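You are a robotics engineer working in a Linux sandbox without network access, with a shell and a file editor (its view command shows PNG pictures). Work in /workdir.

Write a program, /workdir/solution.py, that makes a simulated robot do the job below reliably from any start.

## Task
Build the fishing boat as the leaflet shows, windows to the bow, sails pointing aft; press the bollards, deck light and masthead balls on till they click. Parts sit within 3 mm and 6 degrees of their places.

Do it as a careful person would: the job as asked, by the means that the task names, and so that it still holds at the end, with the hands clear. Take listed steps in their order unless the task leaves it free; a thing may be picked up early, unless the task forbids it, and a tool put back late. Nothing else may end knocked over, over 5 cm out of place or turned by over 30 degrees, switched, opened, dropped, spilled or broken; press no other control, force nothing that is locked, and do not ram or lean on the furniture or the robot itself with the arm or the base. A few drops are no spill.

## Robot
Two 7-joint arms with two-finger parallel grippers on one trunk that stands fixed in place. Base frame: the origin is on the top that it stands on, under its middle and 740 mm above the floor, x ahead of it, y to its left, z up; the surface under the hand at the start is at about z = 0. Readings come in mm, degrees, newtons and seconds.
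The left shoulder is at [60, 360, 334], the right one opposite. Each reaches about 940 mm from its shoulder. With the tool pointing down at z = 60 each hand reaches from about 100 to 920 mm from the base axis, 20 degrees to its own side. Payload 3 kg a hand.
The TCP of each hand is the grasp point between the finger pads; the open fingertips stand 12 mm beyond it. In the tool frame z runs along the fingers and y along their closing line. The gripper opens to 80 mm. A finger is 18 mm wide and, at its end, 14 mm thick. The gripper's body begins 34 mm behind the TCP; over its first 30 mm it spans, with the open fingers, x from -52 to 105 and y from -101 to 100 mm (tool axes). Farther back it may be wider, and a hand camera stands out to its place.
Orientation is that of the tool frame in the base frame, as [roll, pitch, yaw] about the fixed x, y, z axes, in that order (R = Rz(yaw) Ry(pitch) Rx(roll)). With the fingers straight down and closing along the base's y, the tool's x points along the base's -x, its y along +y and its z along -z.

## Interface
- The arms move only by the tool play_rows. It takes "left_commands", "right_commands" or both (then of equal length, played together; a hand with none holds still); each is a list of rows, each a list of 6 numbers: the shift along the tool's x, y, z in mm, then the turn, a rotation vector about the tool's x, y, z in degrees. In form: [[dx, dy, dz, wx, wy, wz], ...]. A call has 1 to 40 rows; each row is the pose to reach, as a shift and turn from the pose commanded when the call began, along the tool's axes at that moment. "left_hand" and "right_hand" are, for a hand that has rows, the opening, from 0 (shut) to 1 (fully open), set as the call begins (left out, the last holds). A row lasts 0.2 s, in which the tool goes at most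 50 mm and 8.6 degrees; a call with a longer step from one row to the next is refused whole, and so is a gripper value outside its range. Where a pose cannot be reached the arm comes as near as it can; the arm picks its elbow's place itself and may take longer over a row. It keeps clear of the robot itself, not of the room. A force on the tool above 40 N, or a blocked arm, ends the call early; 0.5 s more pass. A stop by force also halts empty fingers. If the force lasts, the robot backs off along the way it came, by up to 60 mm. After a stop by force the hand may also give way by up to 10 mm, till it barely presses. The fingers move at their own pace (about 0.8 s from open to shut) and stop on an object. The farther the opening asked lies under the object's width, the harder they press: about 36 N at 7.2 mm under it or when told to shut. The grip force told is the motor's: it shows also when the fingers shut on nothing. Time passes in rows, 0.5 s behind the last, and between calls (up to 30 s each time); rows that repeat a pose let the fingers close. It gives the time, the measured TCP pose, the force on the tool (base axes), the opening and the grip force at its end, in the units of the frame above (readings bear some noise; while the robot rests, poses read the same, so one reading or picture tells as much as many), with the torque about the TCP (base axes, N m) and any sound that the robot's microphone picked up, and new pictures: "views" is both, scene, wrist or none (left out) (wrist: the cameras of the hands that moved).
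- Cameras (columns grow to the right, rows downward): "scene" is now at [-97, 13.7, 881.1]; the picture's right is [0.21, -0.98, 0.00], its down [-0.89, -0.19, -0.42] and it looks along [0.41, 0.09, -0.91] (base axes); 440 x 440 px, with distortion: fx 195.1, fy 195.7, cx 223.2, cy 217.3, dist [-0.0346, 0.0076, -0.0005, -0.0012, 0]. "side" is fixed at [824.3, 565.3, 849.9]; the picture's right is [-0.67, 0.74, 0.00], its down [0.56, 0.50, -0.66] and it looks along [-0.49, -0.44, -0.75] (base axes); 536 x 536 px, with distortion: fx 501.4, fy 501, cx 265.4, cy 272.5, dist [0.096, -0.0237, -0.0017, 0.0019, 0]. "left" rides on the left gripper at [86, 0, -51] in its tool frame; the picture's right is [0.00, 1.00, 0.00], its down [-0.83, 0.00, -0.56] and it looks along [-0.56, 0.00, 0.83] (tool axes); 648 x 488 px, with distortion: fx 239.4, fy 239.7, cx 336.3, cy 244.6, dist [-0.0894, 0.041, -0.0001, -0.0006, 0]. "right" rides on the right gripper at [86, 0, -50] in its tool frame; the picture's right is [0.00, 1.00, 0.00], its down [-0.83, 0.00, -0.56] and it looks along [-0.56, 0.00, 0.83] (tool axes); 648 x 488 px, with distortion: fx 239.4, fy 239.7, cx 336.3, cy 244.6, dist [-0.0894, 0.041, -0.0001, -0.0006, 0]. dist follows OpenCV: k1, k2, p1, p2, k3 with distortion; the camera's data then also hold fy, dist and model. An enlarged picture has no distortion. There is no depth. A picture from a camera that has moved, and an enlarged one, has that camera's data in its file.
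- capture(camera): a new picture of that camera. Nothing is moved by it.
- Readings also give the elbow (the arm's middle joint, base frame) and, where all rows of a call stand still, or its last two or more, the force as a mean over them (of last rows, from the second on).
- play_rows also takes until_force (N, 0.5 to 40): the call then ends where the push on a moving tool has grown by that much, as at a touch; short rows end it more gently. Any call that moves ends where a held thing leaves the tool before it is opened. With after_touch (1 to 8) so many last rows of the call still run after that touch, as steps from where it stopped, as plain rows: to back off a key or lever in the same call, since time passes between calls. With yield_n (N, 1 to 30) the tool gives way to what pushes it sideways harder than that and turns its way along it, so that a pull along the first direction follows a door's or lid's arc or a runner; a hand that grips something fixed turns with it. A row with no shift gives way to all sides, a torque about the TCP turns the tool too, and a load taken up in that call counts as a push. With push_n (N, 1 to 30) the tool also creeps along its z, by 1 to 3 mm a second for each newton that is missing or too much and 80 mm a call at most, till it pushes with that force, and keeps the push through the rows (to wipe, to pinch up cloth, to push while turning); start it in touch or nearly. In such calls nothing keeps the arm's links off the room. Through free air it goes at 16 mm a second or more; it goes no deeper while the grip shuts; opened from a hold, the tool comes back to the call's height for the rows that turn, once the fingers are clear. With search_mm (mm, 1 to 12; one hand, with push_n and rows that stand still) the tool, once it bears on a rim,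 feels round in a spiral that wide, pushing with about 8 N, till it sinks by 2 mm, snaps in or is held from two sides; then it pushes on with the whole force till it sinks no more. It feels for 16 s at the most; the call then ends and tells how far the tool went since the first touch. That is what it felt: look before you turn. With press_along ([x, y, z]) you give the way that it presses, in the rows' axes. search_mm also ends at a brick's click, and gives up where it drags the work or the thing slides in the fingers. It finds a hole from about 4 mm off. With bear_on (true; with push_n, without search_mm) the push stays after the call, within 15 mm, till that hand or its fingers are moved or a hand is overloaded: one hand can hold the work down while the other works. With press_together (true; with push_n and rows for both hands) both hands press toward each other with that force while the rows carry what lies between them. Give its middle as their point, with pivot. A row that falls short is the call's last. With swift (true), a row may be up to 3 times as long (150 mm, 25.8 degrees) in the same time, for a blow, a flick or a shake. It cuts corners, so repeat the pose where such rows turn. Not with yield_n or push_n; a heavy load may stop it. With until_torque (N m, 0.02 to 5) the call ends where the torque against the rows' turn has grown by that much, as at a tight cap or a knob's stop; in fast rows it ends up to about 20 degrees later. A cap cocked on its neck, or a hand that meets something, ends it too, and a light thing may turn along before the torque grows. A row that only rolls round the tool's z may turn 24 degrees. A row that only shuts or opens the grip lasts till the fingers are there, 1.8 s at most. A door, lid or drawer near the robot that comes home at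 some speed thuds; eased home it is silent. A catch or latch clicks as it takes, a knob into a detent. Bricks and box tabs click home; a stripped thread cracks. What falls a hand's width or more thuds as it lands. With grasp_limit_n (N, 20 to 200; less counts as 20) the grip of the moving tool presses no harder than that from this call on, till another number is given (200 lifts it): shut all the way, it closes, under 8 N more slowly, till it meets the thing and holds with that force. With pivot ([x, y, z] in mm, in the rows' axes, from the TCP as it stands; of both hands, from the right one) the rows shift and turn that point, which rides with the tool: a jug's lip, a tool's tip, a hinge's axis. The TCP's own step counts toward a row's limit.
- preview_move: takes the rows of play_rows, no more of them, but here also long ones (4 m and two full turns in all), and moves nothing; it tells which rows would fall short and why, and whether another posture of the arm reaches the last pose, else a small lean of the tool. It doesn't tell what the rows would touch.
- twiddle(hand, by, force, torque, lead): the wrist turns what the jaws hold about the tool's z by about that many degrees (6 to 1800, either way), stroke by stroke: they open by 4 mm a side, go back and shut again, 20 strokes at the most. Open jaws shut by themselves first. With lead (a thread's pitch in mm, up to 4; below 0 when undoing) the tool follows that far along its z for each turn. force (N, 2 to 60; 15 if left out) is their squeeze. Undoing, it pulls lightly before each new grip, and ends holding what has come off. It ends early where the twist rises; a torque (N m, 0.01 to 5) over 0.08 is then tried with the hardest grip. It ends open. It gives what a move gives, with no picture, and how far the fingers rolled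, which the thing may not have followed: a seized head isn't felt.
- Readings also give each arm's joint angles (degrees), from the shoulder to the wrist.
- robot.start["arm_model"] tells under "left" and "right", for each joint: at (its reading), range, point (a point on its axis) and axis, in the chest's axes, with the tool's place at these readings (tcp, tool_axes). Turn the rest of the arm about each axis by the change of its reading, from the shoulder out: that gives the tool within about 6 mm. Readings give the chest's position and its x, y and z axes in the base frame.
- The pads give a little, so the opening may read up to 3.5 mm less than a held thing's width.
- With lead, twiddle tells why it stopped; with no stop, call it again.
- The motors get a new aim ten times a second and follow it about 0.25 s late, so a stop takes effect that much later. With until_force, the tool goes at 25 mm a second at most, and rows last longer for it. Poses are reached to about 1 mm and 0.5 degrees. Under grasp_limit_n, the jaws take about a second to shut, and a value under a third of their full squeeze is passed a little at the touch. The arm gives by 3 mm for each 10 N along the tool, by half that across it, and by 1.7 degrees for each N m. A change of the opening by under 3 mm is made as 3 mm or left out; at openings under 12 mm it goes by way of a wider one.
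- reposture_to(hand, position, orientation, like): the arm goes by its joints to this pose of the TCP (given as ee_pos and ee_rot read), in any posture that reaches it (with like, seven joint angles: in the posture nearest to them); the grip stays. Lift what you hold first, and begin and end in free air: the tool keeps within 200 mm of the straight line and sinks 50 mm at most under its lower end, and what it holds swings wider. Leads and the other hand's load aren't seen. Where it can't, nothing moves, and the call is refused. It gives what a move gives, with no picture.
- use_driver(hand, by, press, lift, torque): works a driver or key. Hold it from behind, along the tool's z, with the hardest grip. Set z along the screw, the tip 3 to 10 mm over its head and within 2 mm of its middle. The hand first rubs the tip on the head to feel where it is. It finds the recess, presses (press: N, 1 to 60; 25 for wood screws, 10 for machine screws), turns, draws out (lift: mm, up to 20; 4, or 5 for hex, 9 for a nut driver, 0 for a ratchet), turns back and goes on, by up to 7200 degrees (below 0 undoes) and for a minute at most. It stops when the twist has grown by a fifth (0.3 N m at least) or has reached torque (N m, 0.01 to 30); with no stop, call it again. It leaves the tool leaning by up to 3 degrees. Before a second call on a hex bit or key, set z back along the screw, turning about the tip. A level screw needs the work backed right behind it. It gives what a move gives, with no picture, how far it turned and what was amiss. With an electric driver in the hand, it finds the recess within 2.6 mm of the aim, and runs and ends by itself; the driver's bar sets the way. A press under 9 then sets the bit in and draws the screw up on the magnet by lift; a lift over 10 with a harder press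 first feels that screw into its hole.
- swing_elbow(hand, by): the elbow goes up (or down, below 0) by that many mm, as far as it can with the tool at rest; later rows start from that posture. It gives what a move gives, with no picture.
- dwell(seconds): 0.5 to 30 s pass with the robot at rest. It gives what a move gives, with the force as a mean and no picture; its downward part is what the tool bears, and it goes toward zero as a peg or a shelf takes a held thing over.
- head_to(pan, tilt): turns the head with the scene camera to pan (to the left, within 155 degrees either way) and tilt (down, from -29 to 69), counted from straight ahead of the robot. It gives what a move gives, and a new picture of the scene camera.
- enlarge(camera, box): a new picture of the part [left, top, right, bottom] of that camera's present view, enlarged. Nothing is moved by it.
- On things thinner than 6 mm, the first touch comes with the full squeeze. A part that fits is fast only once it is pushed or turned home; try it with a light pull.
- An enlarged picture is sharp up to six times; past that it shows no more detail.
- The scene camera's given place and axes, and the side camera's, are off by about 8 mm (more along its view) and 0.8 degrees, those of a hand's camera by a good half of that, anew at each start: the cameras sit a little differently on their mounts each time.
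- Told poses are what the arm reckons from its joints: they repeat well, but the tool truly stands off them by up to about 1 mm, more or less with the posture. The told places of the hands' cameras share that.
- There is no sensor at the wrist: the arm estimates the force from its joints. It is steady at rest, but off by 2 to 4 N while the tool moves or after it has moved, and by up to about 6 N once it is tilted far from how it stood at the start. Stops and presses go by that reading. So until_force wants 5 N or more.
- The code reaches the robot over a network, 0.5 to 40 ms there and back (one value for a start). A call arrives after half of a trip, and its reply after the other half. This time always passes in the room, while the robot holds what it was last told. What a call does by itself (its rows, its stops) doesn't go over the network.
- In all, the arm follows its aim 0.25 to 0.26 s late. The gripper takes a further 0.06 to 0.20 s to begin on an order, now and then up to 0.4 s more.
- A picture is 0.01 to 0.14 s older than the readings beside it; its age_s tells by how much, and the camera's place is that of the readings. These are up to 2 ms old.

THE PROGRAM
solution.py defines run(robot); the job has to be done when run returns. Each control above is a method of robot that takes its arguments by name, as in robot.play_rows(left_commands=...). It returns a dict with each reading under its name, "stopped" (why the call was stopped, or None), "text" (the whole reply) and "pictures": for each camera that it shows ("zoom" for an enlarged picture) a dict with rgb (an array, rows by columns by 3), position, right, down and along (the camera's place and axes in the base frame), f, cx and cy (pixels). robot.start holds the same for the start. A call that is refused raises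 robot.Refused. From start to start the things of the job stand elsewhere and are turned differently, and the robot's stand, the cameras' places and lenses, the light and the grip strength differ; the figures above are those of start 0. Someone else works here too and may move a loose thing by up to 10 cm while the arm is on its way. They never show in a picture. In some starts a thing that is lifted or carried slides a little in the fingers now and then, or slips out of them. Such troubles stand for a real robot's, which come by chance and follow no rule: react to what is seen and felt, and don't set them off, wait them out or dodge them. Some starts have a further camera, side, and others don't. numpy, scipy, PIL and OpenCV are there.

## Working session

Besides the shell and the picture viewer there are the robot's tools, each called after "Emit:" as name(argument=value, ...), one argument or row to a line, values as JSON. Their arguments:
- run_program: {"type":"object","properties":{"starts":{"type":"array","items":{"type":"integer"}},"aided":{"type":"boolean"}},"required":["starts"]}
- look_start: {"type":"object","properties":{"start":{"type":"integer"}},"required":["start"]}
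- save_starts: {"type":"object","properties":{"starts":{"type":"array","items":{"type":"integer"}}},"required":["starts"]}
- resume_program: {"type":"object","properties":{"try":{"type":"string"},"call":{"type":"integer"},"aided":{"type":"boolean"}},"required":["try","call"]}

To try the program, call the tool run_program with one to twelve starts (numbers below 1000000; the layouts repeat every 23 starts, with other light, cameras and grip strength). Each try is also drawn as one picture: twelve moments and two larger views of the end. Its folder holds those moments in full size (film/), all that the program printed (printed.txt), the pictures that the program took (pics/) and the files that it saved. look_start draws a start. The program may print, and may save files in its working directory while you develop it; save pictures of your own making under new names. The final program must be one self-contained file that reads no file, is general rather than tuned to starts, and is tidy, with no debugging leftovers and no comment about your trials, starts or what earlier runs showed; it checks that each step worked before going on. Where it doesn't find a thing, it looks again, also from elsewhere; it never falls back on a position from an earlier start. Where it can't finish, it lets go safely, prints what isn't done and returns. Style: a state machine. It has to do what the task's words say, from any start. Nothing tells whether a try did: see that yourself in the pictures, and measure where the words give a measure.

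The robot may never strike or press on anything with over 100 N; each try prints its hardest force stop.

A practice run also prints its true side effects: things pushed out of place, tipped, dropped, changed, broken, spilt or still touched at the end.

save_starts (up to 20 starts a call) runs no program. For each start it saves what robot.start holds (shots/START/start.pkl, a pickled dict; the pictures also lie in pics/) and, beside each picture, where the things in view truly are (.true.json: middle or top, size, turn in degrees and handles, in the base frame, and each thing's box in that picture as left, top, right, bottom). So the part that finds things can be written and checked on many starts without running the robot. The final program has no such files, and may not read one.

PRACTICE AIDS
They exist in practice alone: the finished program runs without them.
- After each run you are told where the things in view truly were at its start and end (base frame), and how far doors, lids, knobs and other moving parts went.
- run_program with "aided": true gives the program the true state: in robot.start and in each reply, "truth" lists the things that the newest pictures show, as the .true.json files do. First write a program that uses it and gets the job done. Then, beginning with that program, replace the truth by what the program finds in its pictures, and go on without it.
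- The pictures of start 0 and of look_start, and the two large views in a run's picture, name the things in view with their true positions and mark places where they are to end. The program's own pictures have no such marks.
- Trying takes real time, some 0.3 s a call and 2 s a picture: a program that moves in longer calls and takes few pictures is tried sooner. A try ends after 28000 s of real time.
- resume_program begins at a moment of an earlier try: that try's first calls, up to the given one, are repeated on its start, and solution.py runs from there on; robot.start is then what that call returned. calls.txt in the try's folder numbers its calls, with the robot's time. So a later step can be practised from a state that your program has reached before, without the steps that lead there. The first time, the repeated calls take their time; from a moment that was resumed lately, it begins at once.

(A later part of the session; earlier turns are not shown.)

Emit:
run_program(
  starts=[1044,1045,1046,1047,1048,1049,1050,1051,1052,1053,1054,1055],
)

```text
start 1044: the program ran to its end; ended at 928 s after 684 calls; force stops 1, the hardest at 40 N; side effects: none; picture: runs/057_start1044/film.png
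truly, at the start (base frame, mm): boat hull middle [272.0, 96.0, 68.0], turned -88.0 degrees; deckhouse middle [323.0, -319.0, 13.0], turned 134.0 degrees; wheelhouse middle [41.0, -188.0, 16.0], turned -138.0 degrees; cabin roof middle [280.0, -149.0, 8.0], turned 18.0 degrees; red side lamp middle [514.0, 158.0, 9.0], turned -64.0 degrees; green side lamp middle [265.0, 398.0, 9.0], turned -100.0 degrees; smokestack middle [375.0, -156.0, 23.0], turned 108.0 degrees; teal fish load middle [465.0, -163.0, 12.0], turned 118.0 degrees; orange fish load middle [563.0, -292.0, 12.0], turned 23.0 degrees; winch drum middle [144.0, -209.0, 11.0], turned 142.0 degrees; mast middle [415.0, 346.0, 82.0], turned -88.0 degrees; orange sail middle [343.0, 379.0, 54.0], turned -88.0 degrees; mast middle [408.0, 496.0, 82.0], turned -88.0 degrees; white sail middle [339.0, 483.0, 48.0], turned -88.0 degrees; mast collar middle [171.0, 358.0, 8.0], turned -156.0 degrees; deck light middle [465.0, 156.0, 8.0], turned 172.0 degrees
truly, at the end (base frame, mm): boat hull middle [272.0, 96.0, 68.0], turned -88.0 degrees; deckhouse middle [270.0, 163.0, 75.0], turned -88.0 degrees; wheelhouse middle [270.0, 140.0, 104.0], turned -88.0 degrees; cabin roof middle [270.0, 140.0, 128.0], turned 92.0 degrees; red side lamp middle [290.0, 141.0, 137.0], turned -77.0 degrees; green side lamp middle [249.0, 140.0, 137.0], turned -67.0 degrees; smokestack middle [269.0, 187.0, 111.0], turned 155.0 degrees; teal fish load middle [272.0, 84.0, 74.0], turned 92.0 degrees; orange fish load middle [274.0, 46.0, 74.0], turned 92.0 degrees; winch drum middle [276.0, -43.0, 73.0], turned -141.0 degrees; mast middle [275.0, -3.0, 132.0], turned -32.0 degrees; orange sail middle [273.0, 33.0, 143.0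], turned -88.0 degrees; mast middle [267.0, 234.0, 132.0], turned -132.0 degrees; white sail middle [266.0, 258.0, 134.0], turned -88.0 degrees; mast collar middle [275.0, -4.0, 94.0], turned 123.0 degrees; deck light middle [270.0, 140.0, 139.0], turned 2.0 degrees

start 1045: the program ran to its end; ended at 891 s after 684 calls; force stops 0; side effects: none; picture: runs/057_start1045/film.png
truly, at the start (base frame, mm): boat hull middle [285.0, -111.0, 68.0], turned -90.0 degrees; deckhouse middle [342.0, -579.0, 13.0], turned 71.0 degrees; wheelhouse middle [425.0, -244.0, 16.0], turned 72.0 degrees; cabin roof middle [90.0, -233.0, 8.0], turned 14.0 degrees; red side lamp middle [163.0, -12.0, 9.0], turned 150.0 degrees; smokestack middle [375.0, -425.0, 23.0], turned -120.0 degrees; teal fish load middle [407.0, -23.0, 12.0], turned 40.0 degrees; orange fish load middle [313.0, -340.0, 12.0], turned 82.0 degrees; winch drum middle [426.0, -314.0, 11.0], turned 84.0 degrees; mast middle [389.0, 191.0, 82.0], turned -77.0 degrees; orange sail middle [313.0, 210.0, 54.0], turned -77.0 degrees; mast middle [356.0, 337.0, 82.0], turned -77.0 degrees; white sail middle [290.0, 312.0, 48.0], turned -77.0 degrees; mast collar middle [575.0, 186.0, 8.0], turned 80.0 degrees; deck light middle [247.0, -491.0, 8.0], turned -114.0 degrees; bollard middle [425.0, -135.0, 9.0], turned 17.0 degrees
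truly, at the end (base frame, mm): boat hull middle [285.0, -111.0, 68.0], turned -90.0 degrees; deckhouse middle [285.0, -44.0, 75.0], turned 90.0 degrees; wheelhouse middle [285.0, -67.0, 104.0], turned -90.0 degrees; cabin roof middle [285.0, -67.0, 128.0], turned 90.0 degrees; red side lamp middle [306.0, -67.0, 137.0], turned 16.0 degrees; green side lamp middle [265.0, -67.0, 137.0], turned 135.0 degrees; smokestack middle [285.0, -20.0, 111.0], turned -45.0 degrees; teal fish load middle [285.0, -124.0, 74.0], turned -90.0 degrees; orange fish load middle [285.0, -161.0, 74.0], turned 90.0 degrees; winch drum middle [285.0, -250.0, 73.0], turned 23.0 degrees; mast middle [285.0, -211.0, 132.0], turned -107.0 degrees; orange sail middle [285.0, -176.0, 143.0], turned -91.0 degrees; mast middle [284.0, 27.0, 132.0], turned -18.0 degrees; white sail middle [284.0, 51.0, 133.0], turned -90.0 degrees; mast collar middle [285.0, -213.0, 94.0], turned 65.0 degrees; deck light middle [285.0, -67.0, 140.0], turned 0.0 degrees

start 1046: the program ran to its end; ended at 926 s after 680 calls; force stops 0; side effects: none; picture: runs/057_start1046/film.png
truly, at the start (base frame, mm): boat hull middle [258.0, 48.0, 68.0], turned -89.0 degrees; deckhouse middle [443.0, -336.0, 13.0], turned -78.0 degrees; wheelhouse middle [249.0, -294.0, 16.0], turned -93.0 degrees; cabin roof middle [521.0, -177.0, 8.0], turned 100.0 degrees; red side lamp middle [390.0, 169.0, 9.0], turned -25.0 degrees; green side lamp middle [391.0, 92.0, 9.0], turned 151.0 degrees; smokestack middle [412.0, -151.0, 23.0], turned -150.0 degrees; teal fish load middle [390.0, -63.0, 12.0], turned 108.0 degrees; orange fish load middle [355.0, -172.0, 12.0], turned 10.0 degrees; winch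 drum middle [155.0, -72.0, 11.0], turned 137.0 degrees; mast middle [338.0, 399.0, 82.0], turned -87.0 degrees; orange sail middle [266.0, 431.0, 54.0], turned -87.0 degrees; mast middle [330.0, 549.0, 82.0], turned -87.0 degrees; white sail middle [260.0, 535.0, 48.0], turned -87.0 degrees; mast collar middle [498.0, 440.0, 8.0], turned 72.0 degrees; deck light middle [298.0, -392.0, 8.0], turned -27.0 degrees
truly, at the end (base frame, mm): boat hull middle [258.0, 48.0, 68.0], turned -89.0 degrees; deckhouse middle [257.0, 115.0, 75.0], turned -89.0 degrees; wheelhouse middle [258.0, 92.0, 104.0], turned -89.0 degrees; cabin roof middle [258.0, 91.0, 128.0], turned 91.0 degrees; red side lamp middle [278.0, 92.0, 137.0], turned -10.0 degrees; green side lamp middle [238.0, 91.0, 137.0], turned 152.0 degrees; smokestack middle [257.0, 139.0, 111.0], turned -119.0 degrees; teal fish load middle [258.0, 36.0, 74.0], turned 91.0 degrees; orange fish load middle [258.0, -2.0, 74.0], turned 91.0 degrees; winch drum middle [261.0, -92.0, 73.0], turned -162.0 degrees; mast middle [260.0, -52.0, 132.0], turned 32.0 degrees; orange sail middle [260.0, -16.0, 143.0], turned -90.0 degrees; mast middle [256.0, 185.0, 132.0], turned -164.0 degrees; white sail middle [256.0, 209.0, 133.0], turned -90.0 degrees; mast collar middle [260.0, -53.0, 94.0], turned 58.0 degrees; deck light middle [257.0, 92.0, 139.0], turned -13.0 degrees

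start 1047: the program ran to its end; ended at 949 s after 671 calls; force stops 0; side effects: none; picture: runs/057_start1047/film.png
truly, at the start (base frame, mm): boat hull middle [295.0, 3.0, 68.0], turned -88.0 degrees; deckhouse middle [48.0, -111.0, 13.0], turned 36.0 degrees; wheelhouse middle [335.0, -375.0, 16.0], turned 155.0 degrees; cabin roof middle [175.0, -126.0, 8.0], turned 85.0 degrees; red side lamp middle [95.0, 75.0, 9.0], turned -39.0 degrees; green side lamp middle [167.0, 157.0, 9.0], turned -86.0 degrees; smokestack middle [463.0, -114.0, 23.0], turned -26.0 degrees; teal fish load middle [173.0, -277.0, 12.0], turned -47.0 degrees; orange fish load middle [361.0, -279.0, 12.0], turned -16.0 degrees; winch drum middle [412.0, -342.0, 11.0], turned 153.0 degrees; mast middle [461.0, 268.0, 82.0], turned -114.0 degrees; orange sail middle [411.0, 330.0, 54.0], turned -114.0 degrees; mast middle [522.0, 405.0, 82.0], turned -114.0 degrees; white sail middle [453.0, 425.0, 48.0], turned -114.0 degrees; mast collar middle [277.0, 297.0, 8.0], turned -173.0 degrees; deck light middle [216.0, -397.0, 8.0], turned -89.0 degrees
truly, at the end (base frame, mm): boat hull middle [295.0, 3.0, 68.0], turned -88.0 degrees; deckhouse middle [293.0, 70.0, 75.0], turned 92.0 degrees; wheelhouse middle [294.0, 47.0, 104.0], turned -88.0 degrees; cabin roof middle [294.0, 47.0, 128.0], turned -89.0 degrees; red side lamp middle [315.0, 48.0, 137.0], turned -67.0 degrees; green side lamp middle [273.0, 47.0, 137.0], turned -130.0 degrees; smokestack middle [292.0, 94.0, 111.0], turned -10.0 degrees; teal fish load middle [296.0, -9.0, 74.0], turned 92.0 degrees; orange fish load middle [297.0, -47.0, 74.0], turned -87.0 degrees; winch drum middle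 [301.0, -137.0, 73.0], turned 156.0 degrees; mast middle [299.0, -96.0, 132.0], turned -90.0 degrees; orange sail middle [299.0, -60.0, 143.0], turned -88.0 degrees; mast middle [290.0, 141.0, 132.0], turned -152.0 degrees; white sail middle [288.0, 165.0, 133.0], turned -87.0 degrees; mast collar middle [299.0, -97.0, 94.0], turned -169.0 degrees; deck light middle [294.0, 47.0, 139.0], turned -16.0 degrees

start 1048: the program ran to its end; ended at 866 s after 658 calls; force stops 0; side effects: none; picture: runs/057_start1048/film.png
truly, at the start (base frame, mm): boat hull middle [285.0, -11.0, 68.0], turned -90.0 degrees; deckhouse middle [273.0, -457.0, 13.0], turned -104.0 degrees; wheelhouse middle [388.0, -214.0, 16.0], turned -150.0 degrees; cabin roof middle [398.0, -114.0, 8.0], turned 87.0 degrees; red side lamp middle [114.0, -28.0, 9.0], turned 122.0 degrees; green side lamp middle [221.0, 343.0, 9.0], turned 119.0 degrees; smokestack middle [423.0, -290.0, 23.0], turned 166.0 degrees; teal fish load middle [235.0, -312.0, 12.0], turned -103.0 degrees; orange fish load middle [492.0, -184.0, 12.0], turned 180.0 degrees; winch drum middle [58.0, -113.0, 11.0], turned -57.0 degrees; mast middle [456.0, 275.0, 82.0], turned -101.0 degrees; orange sail middle [395.0, 323.0, 54.0], turned -101.0 degrees; mast middle [485.0, 422.0, 82.0], turned -101.0 degrees; white sail middle [415.0, 425.0, 48.0], turned -101.0 degrees; mast collar middle [166.0, 128.0, 8.0], turned -72.0 degrees; deck light middle [126.0, -98.0, 8.0], turned 5.0 degrees
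truly, at the end (base frame, mm): boat hull middle [285.0, -10.0, 68.0], turned -90.0 degrees; deckhouse middle [285.0, 57.0, 75.0], turned 90.0 degrees; wheelhouse middle [285.0, 33.0, 104.0], turned -90.0 degrees; cabin roof middle [285.0, 33.0, 128.0], turned -90.0 degrees; red side lamp middle [306.0, 33.0, 137.0], turned 167.0 degrees; green side lamp middle [265.0, 34.0, 137.0], turned 165.0 degrees; smokestack middle [285.0, 81.0, 111.0], turned -149.0 degrees; teal fish load middle [285.0, -22.0, 74.0], turned 90.0 degrees; orange fish load middle [285.0, -59.0, 74.0], turned -90.0 degrees; winch drum middle [285.0, -150.0, 73.0], turned -103.0 degrees; mast middle [285.0, -110.0, 132.0], turned -79.0 degrees; orange sail middle [286.0, -74.0, 143.0], turned -91.0 degrees; mast middle [285.0, 127.0, 132.0], turned -136.0 degrees; white sail middle [284.0, 152.0, 134.0], turned -89.0 degrees; mast collar middle [285.0, -111.0, 94.0], turned 137.0 degrees; deck light middle [285.0, 34.0, 139.0], turned -15.0 degrees

start 1049: the program ran to its end; ended at 1121 s after 819 calls; force stops 0; side effects: none; picture: runs/057_start1049/film.png
truly, at the start (base frame, mm): boat hull middle [278.0, 78.0, 68.0], turned 91.0 degrees; deckhouse middle [142.0, -100.0, 13.0], turned 151.0 degrees; wheelhouse middle [143.0, -235.0, 16.0], turned 135.0 degrees; cabin roof middle [108.0, 106.0, 8.0], turned 20.0 degrees; red side lamp middle [385.0, 103.0, 9.0], turned -5.0 degrees; green side lamp middle [472.0, 308.0, 9.0], turned -137.0 degrees; smokestack middle [385.0, -42.0, 23.0], turned 3.0 degrees; teal fish load middle [299.0, -388.0, 12.0], turned 144.0 degrees; orange fish load middle [354.0, -160.0, 12.0], turned -59.0 degrees; winch drum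 middle [470.0, -132.0, 11.0], turned -129.0 degrees; mast middle [363.0, 346.0, 82.0], turned -68.0 degrees; orange sail middle [285.0, 353.0, 54.0], turned -68.0 degrees; mast middle [307.0, 485.0, 82.0], turned -68.0 degrees; white sail middle [246.0, 449.0, 48.0], turned -68.0 degrees; mast collar middle [117.0, 225.0, 8.0], turned -17.0 degrees; deck light middle [401.0, 28.0, 8.0], turned 89.0 degrees
truly, at the end (base frame, mm): boat hull middle [278.0, 78.0, 68.0], turned 91.0 degrees; deckhouse middle [280.0, 10.0, 75.0], turned -89.0 degrees; wheelhouse middle [279.0, 33.0, 104.0], turned 91.0 degrees; cabin roof middle [279.0, 34.0, 128.0], turned -89.0 degrees; red side lamp middle [258.0, 33.0, 137.0], turned -5.0 degrees; green side lamp middle [299.0, 34.0, 137.0], turned -167.0 degrees; smokestack middle [280.0, -13.0, 111.0], turned 2.0 degrees; teal fish load middle [277.0, 89.0, 74.0], turned -89.0 degrees; orange fish load middle [276.0, 127.0, 74.0], turned -89.0 degrees; winch drum middle [276.0, 217.0, 73.0], turned -84.0 degrees; mast middle [276.0, 177.0, 132.0], turned -63.0 degrees; orange sail middle [276.0, 141.0, 143.0], turned 90.0 degrees; mast middle [280.0, -60.0, 132.0], turned -162.0 degrees; white sail middle [280.0, -84.0, 133.0], turned 90.0 degrees; mast collar middle [276.0, 179.0, 94.0], turned 44.0 degrees; deck light middle [278.0, 34.0, 139.0], turned 16.0 degrees

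start 1050: the program ran to its end; ended at 910 s after 642 calls; force stops 0; side effects: none; picture: runs/057_start1050/film.png
truly, at the start (base frame, mm): boat hull middle [268.0, 93.0, 68.0], turned -96.0 degrees; deckhouse middle [209.0, -266.0, 13.0], turned 116.0 degrees; wheelhouse middle [225.0, -166.0, 16.0], turned -6.0 degrees; cabin roof middle [315.0, -393.0, 8.0], turned 175.0 degrees; red side lamp middle [378.0, 45.0, 9.0], turned -175.0 degrees; green side lamp middle [263.0, 454.0, 9.0], turned 68.0 degrees; smokestack middle [72.0, -52.0, 23.0], turned -66.0 degrees; teal fish load middle [475.0, -65.0, 12.0], turned -49.0 degrees; orange fish load middle [410.0, -222.0, 12.0], turned -121.0 degrees; winch drum middle [445.0, 78.0, 11.0], turned 164.0 degrees; mast middle [481.0, 364.0, 82.0], turned -106.0 degrees; orange sail middle [423.0, 417.0, 54.0], turned -106.0 degrees; mast middle [521.0, 508.0, 82.0], turned -106.0 degrees; white sail middle [451.0, 517.0, 48.0], turned -106.0 degrees; mast collar middle [152.0, 146.0, 8.0], turned 5.0 degrees; deck light middle [63.0, -109.0, 8.0], turned 172.0 degrees
truly, at the end (base frame, mm): boat hull middle [298.0, 79.0, 68.0], turned -109.0 degrees; deckhouse middle [319.0, 142.0, 75.0], turned -108.0 degrees; wheelhouse middle [311.0, 120.0, 104.0], turned -109.0 degrees; cabin roof middle [311.0, 121.0, 128.0], turned 71.0 degrees; red side lamp middle [330.0, 114.0, 137.0], turned 167.0 degrees; green side lamp middle [292.0, 128.0, 137.0], turned 35.0 degrees; smokestack middle [327.0, 165.0, 111.0], turned -40.0 degrees; teal fish load middle [294.0, 68.0, 74.0], turned -108.0 degrees; orange fish load middle [282.0, 31.0, 74.0], turned -108.0 degrees; winch drum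 middle [253.0, -54.0, 73.0], turned 130.0 degrees; mast middle [267.0, -16.0, 132.0], turned -120.0 degrees; orange sail middle [279.0, 17.0, 143.0], turned -109.0 degrees; mast middle [342.0, 209.0, 132.0], turned -110.0 degrees; white sail middle [350.0, 232.0, 133.0], turned -109.0 degrees; mast collar middle [266.0, -17.0, 94.0], turned -12.0 degrees; deck light middle [311.0, 120.0, 139.0], turned -29.0 degrees

start 1051: the program ran to its end; ended at 850 s after 676 calls; force stops 0; side effects: none; picture: runs/057_start1051/film.png
truly, at the start (base frame, mm): boat hull middle [285.0, -10.0, 68.0], turned -90.0 degrees; deckhouse middle [162.0, -125.0, 13.0], turned 55.0 degrees; wheelhouse middle [251.0, -278.0, 16.0], turned 153.0 degrees; cabin roof middle [417.0, -86.0, 8.0], turned 146.0 degrees; red side lamp middle [428.0, 150.0, 9.0], turned -115.0 degrees; green side lamp middle [577.0, 330.0, 9.0], turned 85.0 degrees; smokestack middle [296.0, -417.0, 23.0], turned -30.0 degrees; teal fish load middle [426.0, 46.0, 12.0], turned 162.0 degrees; orange fish load middle [393.0, -356.0, 12.0], turned -139.0 degrees; winch drum middle [507.0, -44.0, 11.0], turned -124.0 degrees; mast middle [348.0, 286.0, 82.0], turned -113.0 degrees; orange sail middle [298.0, 346.0, 54.0], turned -113.0 degrees; mast middle [407.0, 424.0, 82.0], turned -113.0 degrees; white sail middle [338.0, 442.0, 48.0], turned -113.0 degrees; deck light middle [185.0, -471.0, 8.0], turned 38.0 degrees; bollard middle [509.0, 97.0, 9.0], turned -86.0 degrees
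truly, at the end (base frame, mm): boat hull middle [285.0, -10.0, 68.0], turned -90.0 degrees; deckhouse middle [285.0, 57.0, 75.0], turned -89.0 degrees; wheelhouse middle [285.0, 34.0, 104.0], turned -89.0 degrees; cabin roof middle [285.0, 34.0, 128.0], turned 90.0 degrees; red side lamp middle [306.0, 34.0, 137.0], turned -159.0 degrees; green side lamp middle [265.0, 34.0, 137.0], turned 40.0 degrees; smokestack middle [285.0, 81.0, 111.0], turned -104.0 degrees; teal fish load middle [285.0, -22.0, 74.0], turned 91.0 degrees; orange fish load middle [285.0, -59.0, 74.0], turned -90.0 degrees; winch drum middle [285.0, -150.0, 73.0], turned -169.0 degrees; mast middle [285.0, -110.0, 132.0], turned -77.0 degrees; orange sail middle [284.0, -74.0, 143.0], turned -88.0 degrees; mast middle [285.0, 127.0, 132.0], turned -119.0 degrees; white sail middle [285.0, 152.0, 134.0], turned -89.0 degrees; mast collar middle [285.0, -111.0, 94.0], turned -37.0 degrees; deck light middle [285.0, 34.0, 140.0], turned 92.0 degrees

start 1052: the program ran to its end; ended at 898 s after 681 calls; force stops 0; side effects: none; picture: runs/057_start1052/film.png
truly, at the start (base frame, mm): boat hull middle [234.0, 77.0, 68.0], turned -87.0 degrees; deckhouse middle [256.0, -187.0, 13.0], turned 27.0 degrees; wheelhouse middle [355.0, -150.0, 16.0], turned 59.0 degrees; cabin roof middle [268.0, -446.0, 8.0], turned -150.0 degrees; red side lamp middle [348.0, 67.0, 9.0], turned -176.0 degrees; green side lamp middle [139.0, -4.0, 9.0], turned -133.0 degrees; smokestack middle [437.0, -341.0, 23.0], turned 142.0 degrees; teal fish load middle [73.0, -149.0, 12.0], turned -7.0 degrees; orange fish load middle [277.0, -345.0, 12.0], turned 110.0 degrees; winch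 drum middle [110.0, -92.0, 11.0], turned 39.0 degrees; mast middle [273.0, 314.0, 82.0], turned -105.0 degrees; orange sail middle [214.0, 366.0, 54.0], turned -105.0 degrees; mast middle [311.0, 459.0, 82.0], turned -105.0 degrees; white sail middle [240.0, 466.0, 48.0], turned -105.0 degrees; mast collar middle [400.0, 447.0, 8.0], turned -39.0 degrees; deck light middle [432.0, -218.0, 8.0], turned 39.0 degrees
truly, at the end (base frame, mm): boat hull middle [234.0, 77.0, 68.0], turned -87.0 degrees; deckhouse middle [229.0, 145.0, 75.0], turned -86.0 degrees; wheelhouse middle [231.0, 122.0, 104.0], turned -86.0 degrees; cabin roof middle [231.0, 121.0, 128.0], turned 92.0 degrees; red side lamp middle [252.0, 122.0, 137.0], turned -172.0 degrees; green side lamp middle [211.0, 120.0, 137.0], turned -117.0 degrees; smokestack middle [228.0, 168.0, 111.0], turned 161.0 degrees; teal fish load middle [234.0, 66.0, 74.0], turned -88.0 degrees; orange fish load middle [237.0, 28.0, 74.0], turned 93.0 degrees; winch drum middle [242.0, -62.0, 73.0], turned 72.0 degrees; mast middle [240.0, -22.0, 132.0], turned -59.0 degrees; orange sail middle [239.0, 13.0, 143.0], turned -87.0 degrees; mast middle [226.0, 215.0, 132.0], turned -15.0 degrees; white sail middle [225.0, 239.0, 133.0], turned -86.0 degrees; mast collar middle [240.0, -24.0, 94.0], turned -126.0 degrees; deck light middle [231.0, 121.0, 139.0], turned 4.0 degrees

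start 1053: the program ran to its end; ended at 1064 s after 767 calls; force stops 0; side effects: none; picture: runs/057_start1053/film.png
truly, at the start (base frame, mm): boat hull middle [195.0, 75.0, 68.0], turned 62.0 degrees; deckhouse middle [479.0, -138.0, 13.0], turned 93.0 degrees; wheelhouse middle [439.0, -321.0, 16.0], turned 87.0 degrees; cabin roof middle [444.0, -417.0, 8.0], turned 73.0 degrees; red side lamp middle [366.0, 126.0, 9.0], turned 80.0 degrees; green side lamp middle [391.0, 237.0, 9.0], turned -151.0 degrees; smokestack middle [151.0, -152.0, 23.0], turned -17.0 degrees; teal fish load middle [97.0, -201.0, 12.0], turned -13.0 degrees; orange fish load middle [229.0, -230.0, 12.0], turned 102.0 degrees; winch drum middle [632.0, -158.0, 11.0], turned 164.0 degrees; mast middle [339.0, 328.0, 82.0], turned -80.0 degrees; orange sail middle [264.0, 351.0, 54.0], turned -80.0 degrees; mast middle [314.0, 476.0, 82.0], turned -80.0 degrees; white sail middle [247.0, 454.0, 48.0], turned -80.0 degrees; mast collar middle [528.0, 348.0, 8.0], turned -134.0 degrees; deck light middle [303.0, -499.0, 8.0], turned -166.0 degrees
truly, at the end (base frame, mm): boat hull middle [195.0, 75.0, 68.0], turned 62.0 degrees; deckhouse middle [164.0, 15.0, 75.0], turned -118.0 degrees; wheelhouse middle [175.0, 36.0, 104.0], turned 62.0 degrees; cabin roof middle [175.0, 36.0, 128.0], turned -118.0 degrees; red side lamp middle [157.0, 45.0, 137.0], turned 112.0 degrees; green side lamp middle [193.0, 26.0, 137.0], turned -148.0 degrees; smokestack middle [153.0, -6.0, 111.0], turned -74.0 degrees; teal fish load middle [201.0, 85.0, 74.0], turned -118.0 degrees; orange fish load middle [219.0, 119.0, 74.0], turned -117.0 degrees; winch drum middle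 [261.0, 198.0, 73.0], turned -179.0 degrees; mast middle [241.0, 163.0, 132.0], turned -56.0 degrees; orange sail middle [224.0, 132.0, 143.0], turned 62.0 degrees; mast middle [131.0, -46.0, 132.0], turned -100.0 degrees; white sail middle [120.0, -68.0, 134.0], turned 63.0 degrees; mast collar middle [242.0, 164.0, 94.0], turned 47.0 degrees; deck light middle [175.0, 36.0, 139.0], turned -25.0 degrees

start 1054: the program ran to its end; ended at 894 s after 677 calls; force stops 0; side effects: none; picture: runs/057_start1054/film.png
truly, at the start (base frame, mm): boat hull middle [285.0, -11.0, 68.0], turned -90.0 degrees; deckhouse middle [143.0, 10.0, 13.0], turned 59.0 degrees; wheelhouse middle [218.0, -324.0, 16.0], turned -24.0 degrees; cabin roof middle [341.0, -454.0, 8.0], turned -81.0 degrees; red side lamp middle [305.0, 451.0, 9.0], turned 92.0 degrees; green side lamp middle [571.0, 376.0, 9.0], turned 127.0 degrees; smokestack middle [460.0, -133.0, 23.0], turned -24.0 degrees; teal fish load middle [524.0, -416.0, 12.0], turned 36.0 degrees; orange fish load middle [379.0, -271.0, 12.0], turned -17.0 degrees; winch drum middle [389.0, -338.0, 11.0], turned 111.0 degrees; mast middle [485.0, 270.0, 82.0], turned -81.0 degrees; orange sail middle [410.0, 295.0, 54.0], turned -81.0 degrees; mast middle [462.0, 418.0, 82.0], turned -81.0 degrees; white sail middle [394.0, 398.0, 48.0], turned -81.0 degrees; mast collar middle [294.0, 212.0, 8.0], turned 176.0 degrees; deck light middle [278.0, -235.0, 8.0], turned 64.0 degrees
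truly, at the end (base frame, mm): boat hull middle [285.0, -10.0, 68.0], turned -90.0 degrees; deckhouse middle [285.0, 57.0, 75.0], turned -90.0 degrees; wheelhouse middle [285.0, 34.0, 104.0], turned -90.0 degrees; cabin roof middle [285.0, 33.0, 128.0], turned -87.0 degrees; red side lamp middle [305.0, 34.0, 137.0], turned -116.0 degrees; green side lamp middle [265.0, 32.0, 137.0], turned 81.0 degrees; smokestack middle [285.0, 81.0, 111.0], turned 21.0 degrees; teal fish load middle [285.0, -22.0, 74.0], turned 89.0 degrees; orange fish load middle [285.0, -59.0, 74.0], turned 90.0 degrees; winch drum middle [285.0, -150.0, 73.0], turned 81.0 degrees; mast middle [285.0, -110.0, 132.0], turned -153.0 degrees; orange sail middle [284.0, -74.0, 143.0], turned -89.0 degrees; mast middle [285.0, 127.0, 132.0], turned -150.0 degrees; white sail middle [285.0, 152.0, 133.0], turned -90.0 degrees; mast collar middle [285.0, -111.0, 94.0], turned 131.0 degrees; deck light middle [285.0, 34.0, 139.0], turned -18.0 degrees

start 1055: the program ran to its end; ended at 1264 s after 977 calls; force stops 1, the hardest at 40 N; side effects: none; picture: runs/057_start1055/film.png
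truly, at the start (base frame, mm): boat hull middle [256.0, -40.0, 68.0], turned -95.0 degrees; deckhouse middle [136.0, -500.0, 13.0], turned -59.0 degrees; wheelhouse middle [244.0, -491.0, 16.0], turned 20.0 degrees; cabin roof middle [513.0, -248.0, 8.0], turned -16.0 degrees; red side lamp middle [375.0, 143.0, 9.0], turned 167.0 degrees; green side lamp middle [584.0, 345.0, 9.0], turned -1.0 degrees; smokestack middle [239.0, -286.0, 23.0], turned -13.0 degrees; teal fish load middle [407.0, 33.0, 12.0], turned -107.0 degrees; orange fish load middle [417.0, -123.0, 12.0], turned -85.0 degrees; winch drum middle [578.0, -301.0, 11.0], turned 3.0 degrees; mast middle [368.0, 242.0, 82.0], turned -102.0 degrees; orange sail middle [307.0, 291.0, 54.0], turned -102.0 degrees; mast middle [398.0, 389.0, 82.0], turned -102.0 degrees; white sail middle [328.0, 393.0, 48.0], turned -102.0 degrees; mast collar middle [454.0, 196.0, 8.0], turned 92.0 degrees; deck light middle [535.0, -361.0, 8.0], turned -172.0 degrees
truly, at the end (base frame, mm): boat hull middle [256.0, -40.0, 68.0], turned -95.0 degrees; deckhouse middle [136.0, -500.0, 13.0], turned -59.0 degrees; wheelhouse middle [244.0, -491.0, 16.0], turned 20.0 degrees; cabin roof middle [513.0, -248.0, 8.0], turned -16.0 degrees; red side lamp middle [375.0, 143.0, 9.0], turned 167.0 degrees; green side lamp middle [584.0, 345.0, 9.0], turned -1.0 degrees; smokestack middle [239.0, -286.0, 23.0], turned -13.0 degrees; teal fish load middle [256.0, -51.0, 74.0], turned -96.0 degrees; orange fish load middle [253.0, -89.0, 74.0], turned -95.0 degrees; winch drum middle [244.0, -179.0, 73.0], turned -19.0 degrees; mast middle [368.0, 242.0, 82.0], turned -102.0 degrees; orange sail middle [307.0, 291.0, 54.0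], turned -102.0 degrees; mast middle [398.0, 389.0, 82.0], turned -102.0 degrees; white sail middle [328.0, 393.0, 48.0], turned -102.0 degrees; mast collar middle [454.0, 196.0, 8.0], turned 92.0 degrees; deck light middle [535.0, -361.0, 8.0], turned -172.0 degrees
Not done: deckhouse, smokestack, wheelhouse, cabin roof, deck light, red side lamp, green side lamp, fore mast, aft mast, mast collar, orange sail, white sail, fore masthead ball, aft masthead ball (a part is nowhere to be seen).
```

```bash
cd /workdir && ls runs/057_start1055 && cat runs/057_start1055/printed.txt && wc -l runs/057_start1055/calls.txt && grep -n -i "force\b\|stop" runs/057_start1055/calls.txt | cut -c1-200 | head -20; sed -n 1,5p runs/057_start1055/calls.txt | cut -c1-250; ls runs/057_start1055/pics | wc -l; ls runs | grep -E "start(1032|20|43|66|89|227|250|319|342|411)$"
```

```text
calls.txt
film
film.png
pics
printed.txt
solution.py
Not done: deckhouse, smokestack, wheelhouse, cabin roof, deck light, red side lamp, green side lamp, fore mast, aft mast, mast collar, orange sail, white sail, fore masthead ball, aft masthead ball (a part is nowhere to be seen).
977 runs/057_start1055/calls.txt
1 2.1 s reposture_to
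2 4.0 s reposture_to
3 6.0 s reposture_to
4 7.0 s reposture_to
5 7.0 s enlarge
1004
030_start20
035_start20
050_start1032
052_start319
```

View /workdir/runs/057_start1055/film.png

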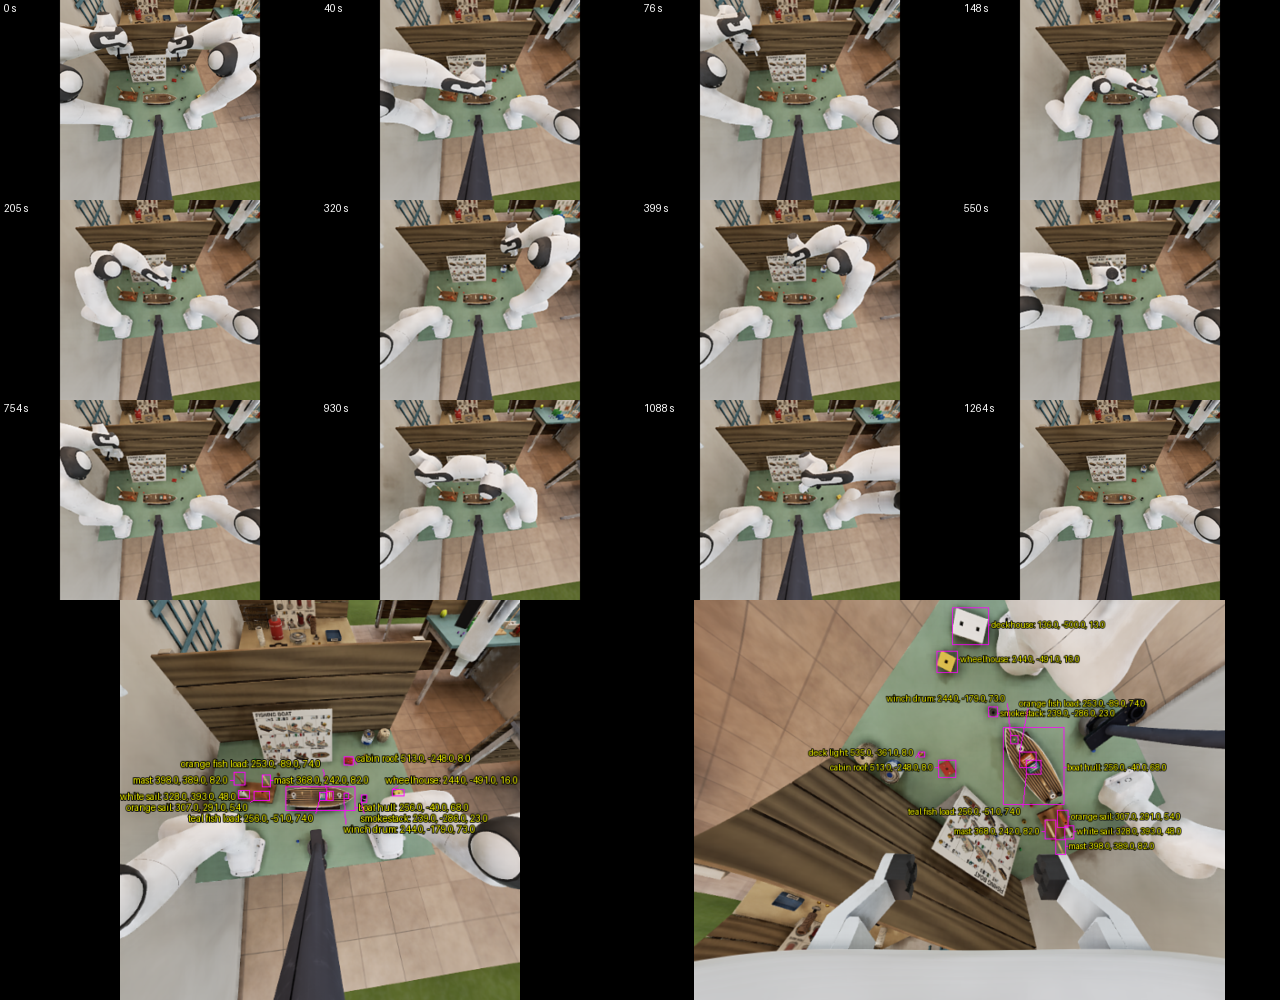

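```bash
cd /workdir && cat dev/g1.py; python3 dev/g1.py 057_start1055 136 -500 13 110 0 977 24 2>&1 | tail -30
```

```text
# crops round a base-frame point from a run's raw pictures: g1.py DIR x y z radius from to [maxn] [kind]
import sys,glob,json,os,numpy as np,cv2
sys.path.insert(0,'/workdir'); from solution import View
d=glob.glob('/workdir/runs/%03d_start%s'%(int(sys.argv[1].split('_')[0]),sys.argv[1].split('_')[1]))[0]
p=np.array(sys.argv[2:5],float); R=float(sys.argv[5]); a,b=map(int,sys.argv[6:8]); N=int(sys.argv[8]) if len(sys.argv)>8 else 24
kind=sys.argv[9] if len(sys.argv)>9 else ''
ims=[]
for j in sorted(glob.glob(d+'/pics/*.json')):
    n=int(os.path.basename(j).split('_')[0])
    if not a<=n<=b or 'true' in j or (kind=='zoom')!=('zoom' in j) and kind: continue
    pic=json.load(open(j)); pic['rgb']=cv2.imread(j[:-5]+'.png'); v=View(pic)
    if not v.frames(p[None],10)[0]: continue
    c=v.project(p); r=R*v.focal[0]/((p-v.eye)@v.pose[:3,2]); s=100/r
    im=cv2.warpAffine(pic['rgb'],np.array([[s,0,100-s*c[0]],[0,s,100-s*c[1]]]),(200,200),flags=cv2.INTER_CUBIC)
    cv2.putText(im,os.path.basename(j)[:-5],(3,12),0,.4,(255,255,0),1); cv2.putText(im,str(v.eye.round().astype(int)),(3,195),0,.4,(255,255,0),1); ims.append(im)
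print(len(ims)); ims=ims[:N]
while len(ims)%6: ims.append(0*ims[0])
cv2.imwrite('/workdir/v/%s.png'%os.environ.get('O','a'),np.vstack([np.hstack(ims[i:i+6]) for i in range(0,len(ims),6)]))
Traceback (most recent call last):
  File "/workdir/dev/g1.py", line 4, in <module>
    d=glob.glob('/workdir/runs/%03d_start%s'%(int(sys.argv[1].split('_')[0]),sys.argv[1].split('_')[1]))[0]
      ~~~~~~~~~~~~~~~~~~~~~~~~~~~~~~~~~~~~~~~~~~~~~~~~~~~~~~~~~~~~~~~~~~~~~~~~~~~~~~~~~~~~~~~~~~~~~~~~~~^^^
IndexError: list index out of range
```

```bash
cd /workdir && sed -n 1,335p src/j_builder.py
```

```text
# ---------------------------------------------------------------- the job

MID_LOOK = 35.0         # an empty hand takes a second look this high over its grip
LAST_LOOK = 3.0         # a held part gets a last look this high over its peg
TRIAL_PRESS, GENTLE_PRESS, FIRM_PRESS = 9.0, 15.0, 29.0     # N: on a rim, against rubbing, and to make a part click
# Where to feel for a peg, from its measured place: along the camera's view, where that is least sure, and across.
FEELERS = ((0, 0), (1.7, 0), (-1.7, 0), (0, 1.7), (0, -1.7), (3.4, 0), (-3.4, 0), (0, 0))
LAMP_PLAY = 2.0         # how many degrees a lamp goes round the roof's post before it takes the roof along
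TOLERANCES = (2.5, 3.5, 5.0)    # how proud (mm), how turned and how tipped (degrees) a fitted part may look
# Places under the hull's sides that don't show from above, each with the way to look from, in the hull's axes.
NOOKS = [((x, y * side, 10), (x / 250, side)) for x, y in ((-160, 25), (0, 58), (140, 20)) for side in (1, -1)]
ATTEMPTS = 40           # how often one step may look round, plan or recover


class State(enum.Enum):
    LOOK_ROUND = enum.auto()
    CALIBRATE = enum.auto()
    SEARCH = enum.auto()
    SURVEY = enum.auto()
    MAKE_ROOM = enum.auto()
    PLAN = enum.auto()
    APPROACH = enum.auto()
    TAKE = enum.auto()
    CARRY = enum.auto()
    SET_ASIDE = enum.auto()
    SIGHT = enum.auto()
    AIM = enum.auto()
    SET_ON = enum.auto()
    STRAIGHTEN = enum.auto()
    PRESS = enum.auto()
    LIFT_OFF = enum.auto()
    LET_GO = enum.auto()
    PUSH_HOME = enum.auto()
    CHECK = enum.auto()
    REVIEW = enum.auto()
    RECOVER = enum.auto()
    PUT_DOWN = enum.auto()
    GIVE_UP = enum.auto()
    FINISH = enum.auto()
    DONE = enum.auto()


class Builder:
    """The state machine. Each state is a method that returns the next state."""

    def __init__(self, robot):
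        self.world = World(robot.start)
        self.hands = {arm: Hand(robot, self.world, arm) for arm in self.world.arms}
        self.planner = Planner(self.world)
        self.scout = Scout(robot, self.world)
        self.scout.measure_table(self.scout.head_view(robot.start["pictures"]["scene"]), 250)
        self.uncalibrated = list(self.hands.values())
        self.todo = list(STEPS)
        self.unsecured = [step for step in STEPS if not step.kind.pegged]       # these get a second check later
        self.put_off = set()        # the steps that there is no way to do till something else has been cleared away
        self.cramped = None         # the parts to be set aside ahead of their turn, with the tries left for each
        self.berth = None           # where the hull goes to make room for one of them; it is moved only once
        self.attempts = Counter()   # at each step, since the last one was done
        self.rounds = 0             # how often the head has looked round
        self.feelers = []           # the offsets that are left to try for its peg
        self.setbacks = 0           # how often the held part's way had to be planned anew
        self.rejected = False       # the step's part is on the boat, but has to be taken and set on again
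        self.pushes = 0             # how often the fingertips have pressed on it
        self.felt = False           # they have felt how high it stands
        self.trouble = None         # the latest thing that went wrong
        self.hints = []             # where lost parts may well be: (point, how far round it)
        self.overview = None        # the head's picture of the table
        self.unconfirmed = []       # the things that a hand's camera is still to look at
        self.nooks = []             # the places under the hull's sides that it is still to look into
        self.part = None            # the part in work
        self.transfer = None        # the plan for it
        self.hand = self.uncalibrated[0]        # the hand that carries it out
        self.views = []             # close views of the part before it is gripped
        self.seat = None            # where the part is to end, as last measured

    def run(self, state=State.LOOK_ROUND):
        while state is not State.DONE:
            self.planner.picks_left = MOST_PICKS if state is State.PLAN else np.inf
            if state in (State.LOOK_ROUND, State.PLAN, State.RECOVER):
                self.attempts[self.step] += 1
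                state = state if self.attempts[self.step] <= ATTEMPTS else State.GIVE_UP
            try:
                state = getattr(self, state.name.lower())()
            except Exception as trouble:        # whatever it is, the hands have to get clear
                self.trouble, state = trouble, State.RECOVER

    @property
    def step(self):
        """The leaflet's next step, passing over those that are put off and those that build on them."""
        free = (step for k, step in enumerate(self.todo) if step not in self.put_off
                and all(math.dist(step.seat[:2], under.seat[:2]) > 25 for under in self.todo[:k]))
        return next(free, self.todo[0])

    @property
    def target(self):
        return self.transfer.place.pose @ inverse(self.transfer.hold["grip"])

    def can_rest(self, hand, rest):
        return hand.stands_at(rest) or self.world.arm_room(hand.arm, rest, hand.arm.spheres, [hand.load])[0] > -LEEWAY

    def park(self, hand, rests=None):
        for rest in self.planner.rests(hand.arm) if rests is None else rests:
            if self.can_rest(hand, rest):
                return hand.travel(rest)
        raise Blocked(f"no place to park the {hand.name} arm")

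    def go(self, reach, idle):
        """Parks the other arm and travels to the reach, which is not tried again if that fails."""
        hand, other = self.hands[reach.arm], self.hands[self.world.other(reach.arm)]
        try:
            if not self.can_rest(other, idle):
                self.park(hand)
            self.park(other, [idle])
            hand.travel(reach.posture)
        except Blocked:
            self.world.refused[reach.arm].append(reach.posture)
            raise
        return hand

    def go_best(self, find_reach, hands=None):
        """Sends the hand with the cheapest reach there; returns that hand, or None if neither has a reach."""
        options = []
        for hand in hands or [hand for hand in self.hands.values() if not hand.load]:
            for idle in self.planner.idles(hand.arm):
                reach = find_reach(hand.arm, idle)
                if reach:
                    options.append((reach.cost + self.planner.parking(hand.arm, idle), reach, idle))
                    break
        return self.go(*min(options, key=lambda option: option[0])[1:]) if options else None

    def go_and_look(self, point, distance, hands=None, **how):
        return self.go_best(lambda arm, idle: self.planner.viewpoint(arm, point, distance, idle=idle, **how), hands)

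    def look_round(self):
        """With the arms out of the way, in another place each time, the head finds the hull, rack and leaflet."""
        self.rounds += 1
        for hand in self.hands.values():
            self.park(hand, np.roll(self.planner.rests(hand.arm), 3 - 3 * self.rounds, 0))
        self.overview = self.scout.head_zoom()
        if not self.scout.find_furniture(self.overview):
            raise Trouble("the hull, the rack or the leaflet is not to be seen")
        self.scout.measure_table(self.overview, 250)
        self.world.unknown = min(self.world.unknown, 110.0)
        self.unconfirmed = [self.world.rack]
        return State.CALIBRATE if self.uncalibrated else State.SEARCH

    def calibrate(self):
        """One hand learns how its camera sits, from three views of the hull."""
        hand, hull = self.uncalibrated[0], self.world.hull.pose
        middle = carry(hull, DECK * UP)
        hull_views, finger_views = [], []
        for side in ((-1, 0), (0.4, -hand.arm.side), (0.4, hand.arm.side)):
            if self.go_and_look(middle, 240, [hand], slants=(20, 10), side=side, skip=[self.world.hull]):
                hull_views.append(self.scout.wide(hand))
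                finger_views.append(hand.look(hand.pose[:3, 3], 62))
        hull = calibrate(hand, hull, hull_views, finger_views) if len(hull_views) > 1 else None
        if hull is None:
            raise Trouble(f"the {hand.name} camera's pictures of the hull don't agree")
        if len(self.uncalibrated) == len(self.hands):
            self.scout.realign(self.overview, hull)
        self.uncalibrated.remove(hand)
        self.scout.scan(hand)
        if self.uncalibrated:
            return State.CALIBRATE
        self.scout.note_bare(self.overview)
        return State.SEARCH

    def next_target(self):
        """The point of the table where a missing part is likeliest to be."""
        spots = [(point, 25.0) for point, radius in self.scout.spots(self.overview) if radius < 65 and not self.hints]
        target = self.scout.next_target([*self.hints, *spots, (self.world.hull.pose[:3, 3], 300.0)])
        if target is None:
            self.scout.start_over()
            self.scout.tumbled |= {part.kind for part in self.world.parts.values() if part.pose is None}
            self.attempts[self.step] += ATTEMPTS // 4
            self.nooks = list(NOOKS)
            raise Trouble("a part is nowhere to be seen")
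        return target

    def look_under_hull(self, nook, side):
        hull = self.world.hull.pose
        return self.go_and_look(carry(hull, nook), 220, slants=(40, 30, 50, 20), side=hull[:2, :2] @ side)

    def search(self):
        """Looks at one more piece of the table, till the rack has been seen from near by and every part is found."""
        if self.world.complete and not self.unconfirmed:
            if self.world.unknown:
                self.scout.map_clutter()
            self.hints, self.nooks = [], []
            return State.SURVEY if self.cramped is None else State.PLAN
        if self.nooks:
            hand = self.look_under_hull(*self.nooks.pop())
        else:
            hand = self.go_and_look(self.unconfirmed.pop().pose[:3, 3] if self.unconfirmed else self.next_target(), 350)
        if hand and not self.scout.scan(hand):
            return State.LOOK_ROUND
        return State.SEARCH

    def miss(self, part, point, reach):
        """Notes that a part has to be looked for round a point, and its new place surveyed."""
        part.local = part.parent = self.cramped = None
        self.rejected, self.pushes, self.felt = False, 0, False
        self.scout.lost |= {step for step in self.todo if self.world.parts[step] is part}
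        self.hints.append((point, reach))
        self.scout.start_over()
        return State.SEARCH

    def survey(self):
        """Finds the parts that the growing boat would box in, and whether the hull shuts one of them in already."""
        planner, parts, bare = self.planner, self.world.parts, self.scout.cells[self.scout.bare]
        steps = [step for step in self.todo if planner.boxed_in(self.todo, step, bare)]
        self.cramped = {parts[step]: 4 for step in steps}
        for step in steps if self.berth is None else ():
            if planner.stuck(self.todo, step, bare):
                self.berth = planner.better_berth(self.todo, parts[step], bare)
                return State.PLAN if self.berth is None else State.MAKE_ROOM
        return State.PLAN

    def make_room(self):
        """Slides the hull a little over the table, holding it by the rim of its hold."""
        hull, berth = self.world.hull, self.berth
        planned, self.cramped, self.berth = hull.pose, None, None
        hand = self.go_best(self.planner.rim_grip)
        if hand:
            hand.release(RIM_OPENING)
            if not self.scout.scan(hand):
                return State.LOOK_ROUND
            hand.dive()
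            if not hand.glide(hull.pose @ inverse(planned) @ raised(hand.pose, -APPROACH), 5, until_force=10):
                raise Blocked("the fingers didn't get round the rim of the hold")
            hand.play(STANDSTILL, 0)
            grip = inverse(hull.pose) @ hand.pose
            hand.glide(berth @ grip, 2, until_force=20)
            moved = hand.pose @ inverse(grip)
            hull.put(frame(moved[:3, 3] * [1, 1, 0], yaw_of(moved)))
            hull.evidence, self.unconfirmed = 0.0, [hull]
            hand.release(RIM_OPENING)
            hand.withdraw()
        self.berth = berth
        return State.SEARCH

    def next_transfer(self):
        """What brings the job on: saving a part from being boxed in, the step itself, or making the step possible."""
        planner, parts, bare = self.planner, self.world.parts, self.scout.cells[self.scout.bare]
        for step in self.todo[1:]:
            transfer = self.cramped.get(parts[step]) and planner.staging(self.todo, step, bare)
            if transfer:
                self.cramped[parts[step]] -= 1
                return transfer
        part = parts[self.step]
        neighbours = [step for step in self.todo if parts[step].parent is None and parts[step] is not part
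                      and gap(parts[step].pose, part.pose) < 150]
        clearings = filter(None, (planner.staging(self.todo, step, bare, twice=False) for step in neighbours))
        return (planner.fitting(self.step) or (part.parent is None and planner.staging(self.todo, self.step, bare))
                or min(clearings, key=lambda way: way.cost + gap(way.part.pose, part.pose) / 4, default=None))

    def plan(self):
        if self.hand.load:
            self.transfer.place = None
            self.setbacks += 1
            return State.CARRY
        if not self.world.complete:
            return State.SEARCH
        if self.step.racked and set(self.unsecured) - set(self.todo):
            return State.REVIEW
        self.part = self.world.parts[self.step]
        if self.part.parent is self.world.hull and not self.rejected:
            return State.CHECK
        self.transfer = self.next_transfer()
        if not self.transfer:
            step = self.step
            if not any(self.world.refused.values()):
                self.put_off.add(step)
            self.world.forget_refusals()
            self.unconfirmed = [self.world.parts[step]]
            self.attempts[step] += ATTEMPTS // 5
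            raise Trouble(f"no way to bring the {step.name} to its place")
        self.part, self.hand = self.transfer.part, self.hands[self.transfer.pick.arm]
        return State.APPROACH

    def approach(self):
        """Goes to where the part is expected, and makes sure that it still lies there."""
        hand, part, transfer, hold = self.hand, self.part, self.transfer, self.transfer.hold
        planned = transfer.pick.pose @ inverse(hold["stance"])
        self.go(transfer.pick, transfer.idle)
        hand.release(hold["opening"])
        if not self.scout.scan(hand):
            return State.LOOK_ROUND
        if part.pose is not None and gap(part.pose, planned) > 15:
            return State.SEARCH
        view = part.pose is not None and self.scout.find_again(hand, part)
        if not view:
            return self.miss(part, planned[:3, 3], 100.0)
        found = aligned(part.kind, part.pose, planned)
        room = self.planner.hand_room((found @ hold["stance"])[None], APPROACH, hold["opening"], [part],
                                      lean=hold["lean"])[0]
        if gap(found, planned) > 6 or angle(found, planned) > 8 or room <= -LEEWAY:
            return State.SEARCH
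        part.put(found, part.parent)
        self.views = [view]
        return State.TAKE

    def take(self):
        """Comes down round the part in two stages, measuring it at each, then grips and lifts it."""
        hand, part, hold = self.hand, self.part, self.transfer.hold
        pose, parent, top = part.pose, part.parent, hand.pose[2, 3]
        hand.dive(hold["lean"])
        for height, pace in ((MID_LOOK, 12), (0.0, 5)):
            if not hand.glide(raised(pose @ hold["stance"], height, hold["lean"]), pace, until_force=10):
                self.world.refused[hand.arm].append(self.transfer.pick.posture)
                raise Blocked("the fingers didn't get round the part")
            self.views.append(self.scout.close_view(hand, part))
            pose = self.scout.triangulate(self.views, part, pose)
            if pose is None:
                raise Trouble("the part is not where it was")
        if not hand.grasp(part, pose, hold):
            hand.release(hold["opening"])
            self.world.refused[hand.arm].append(self.transfer.pick.posture)
            raise Trouble("the grip missed the part")
        sidestep = None if parent else self.planner.sidestep(hand.arm, part, hand.lean)
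        if sidestep is not None:
            hand.glide(shifted(raised(hand.pose, 3, hand.lean), sidestep), 5, until_force=10)
        if not hand.withdraw(**({"until_force": 14} if parent else {})) and parent:
            hand.way_out = top
            hand.glide(pose @ hand.grip, 5, until_force=10)
            hand.let_go(hold["opening"], pose, parent)
            if part.kind.clicks:        # it is fast after all
                return self.tick_off()
            raise Blocked("the part didn't come free")
        self.setbacks = 0
        return State.CARRY

    def replan_place(self, choices):
        """Finds a new way to put the part down as it sits in the fingers, or else lets the table undo its sag."""
```

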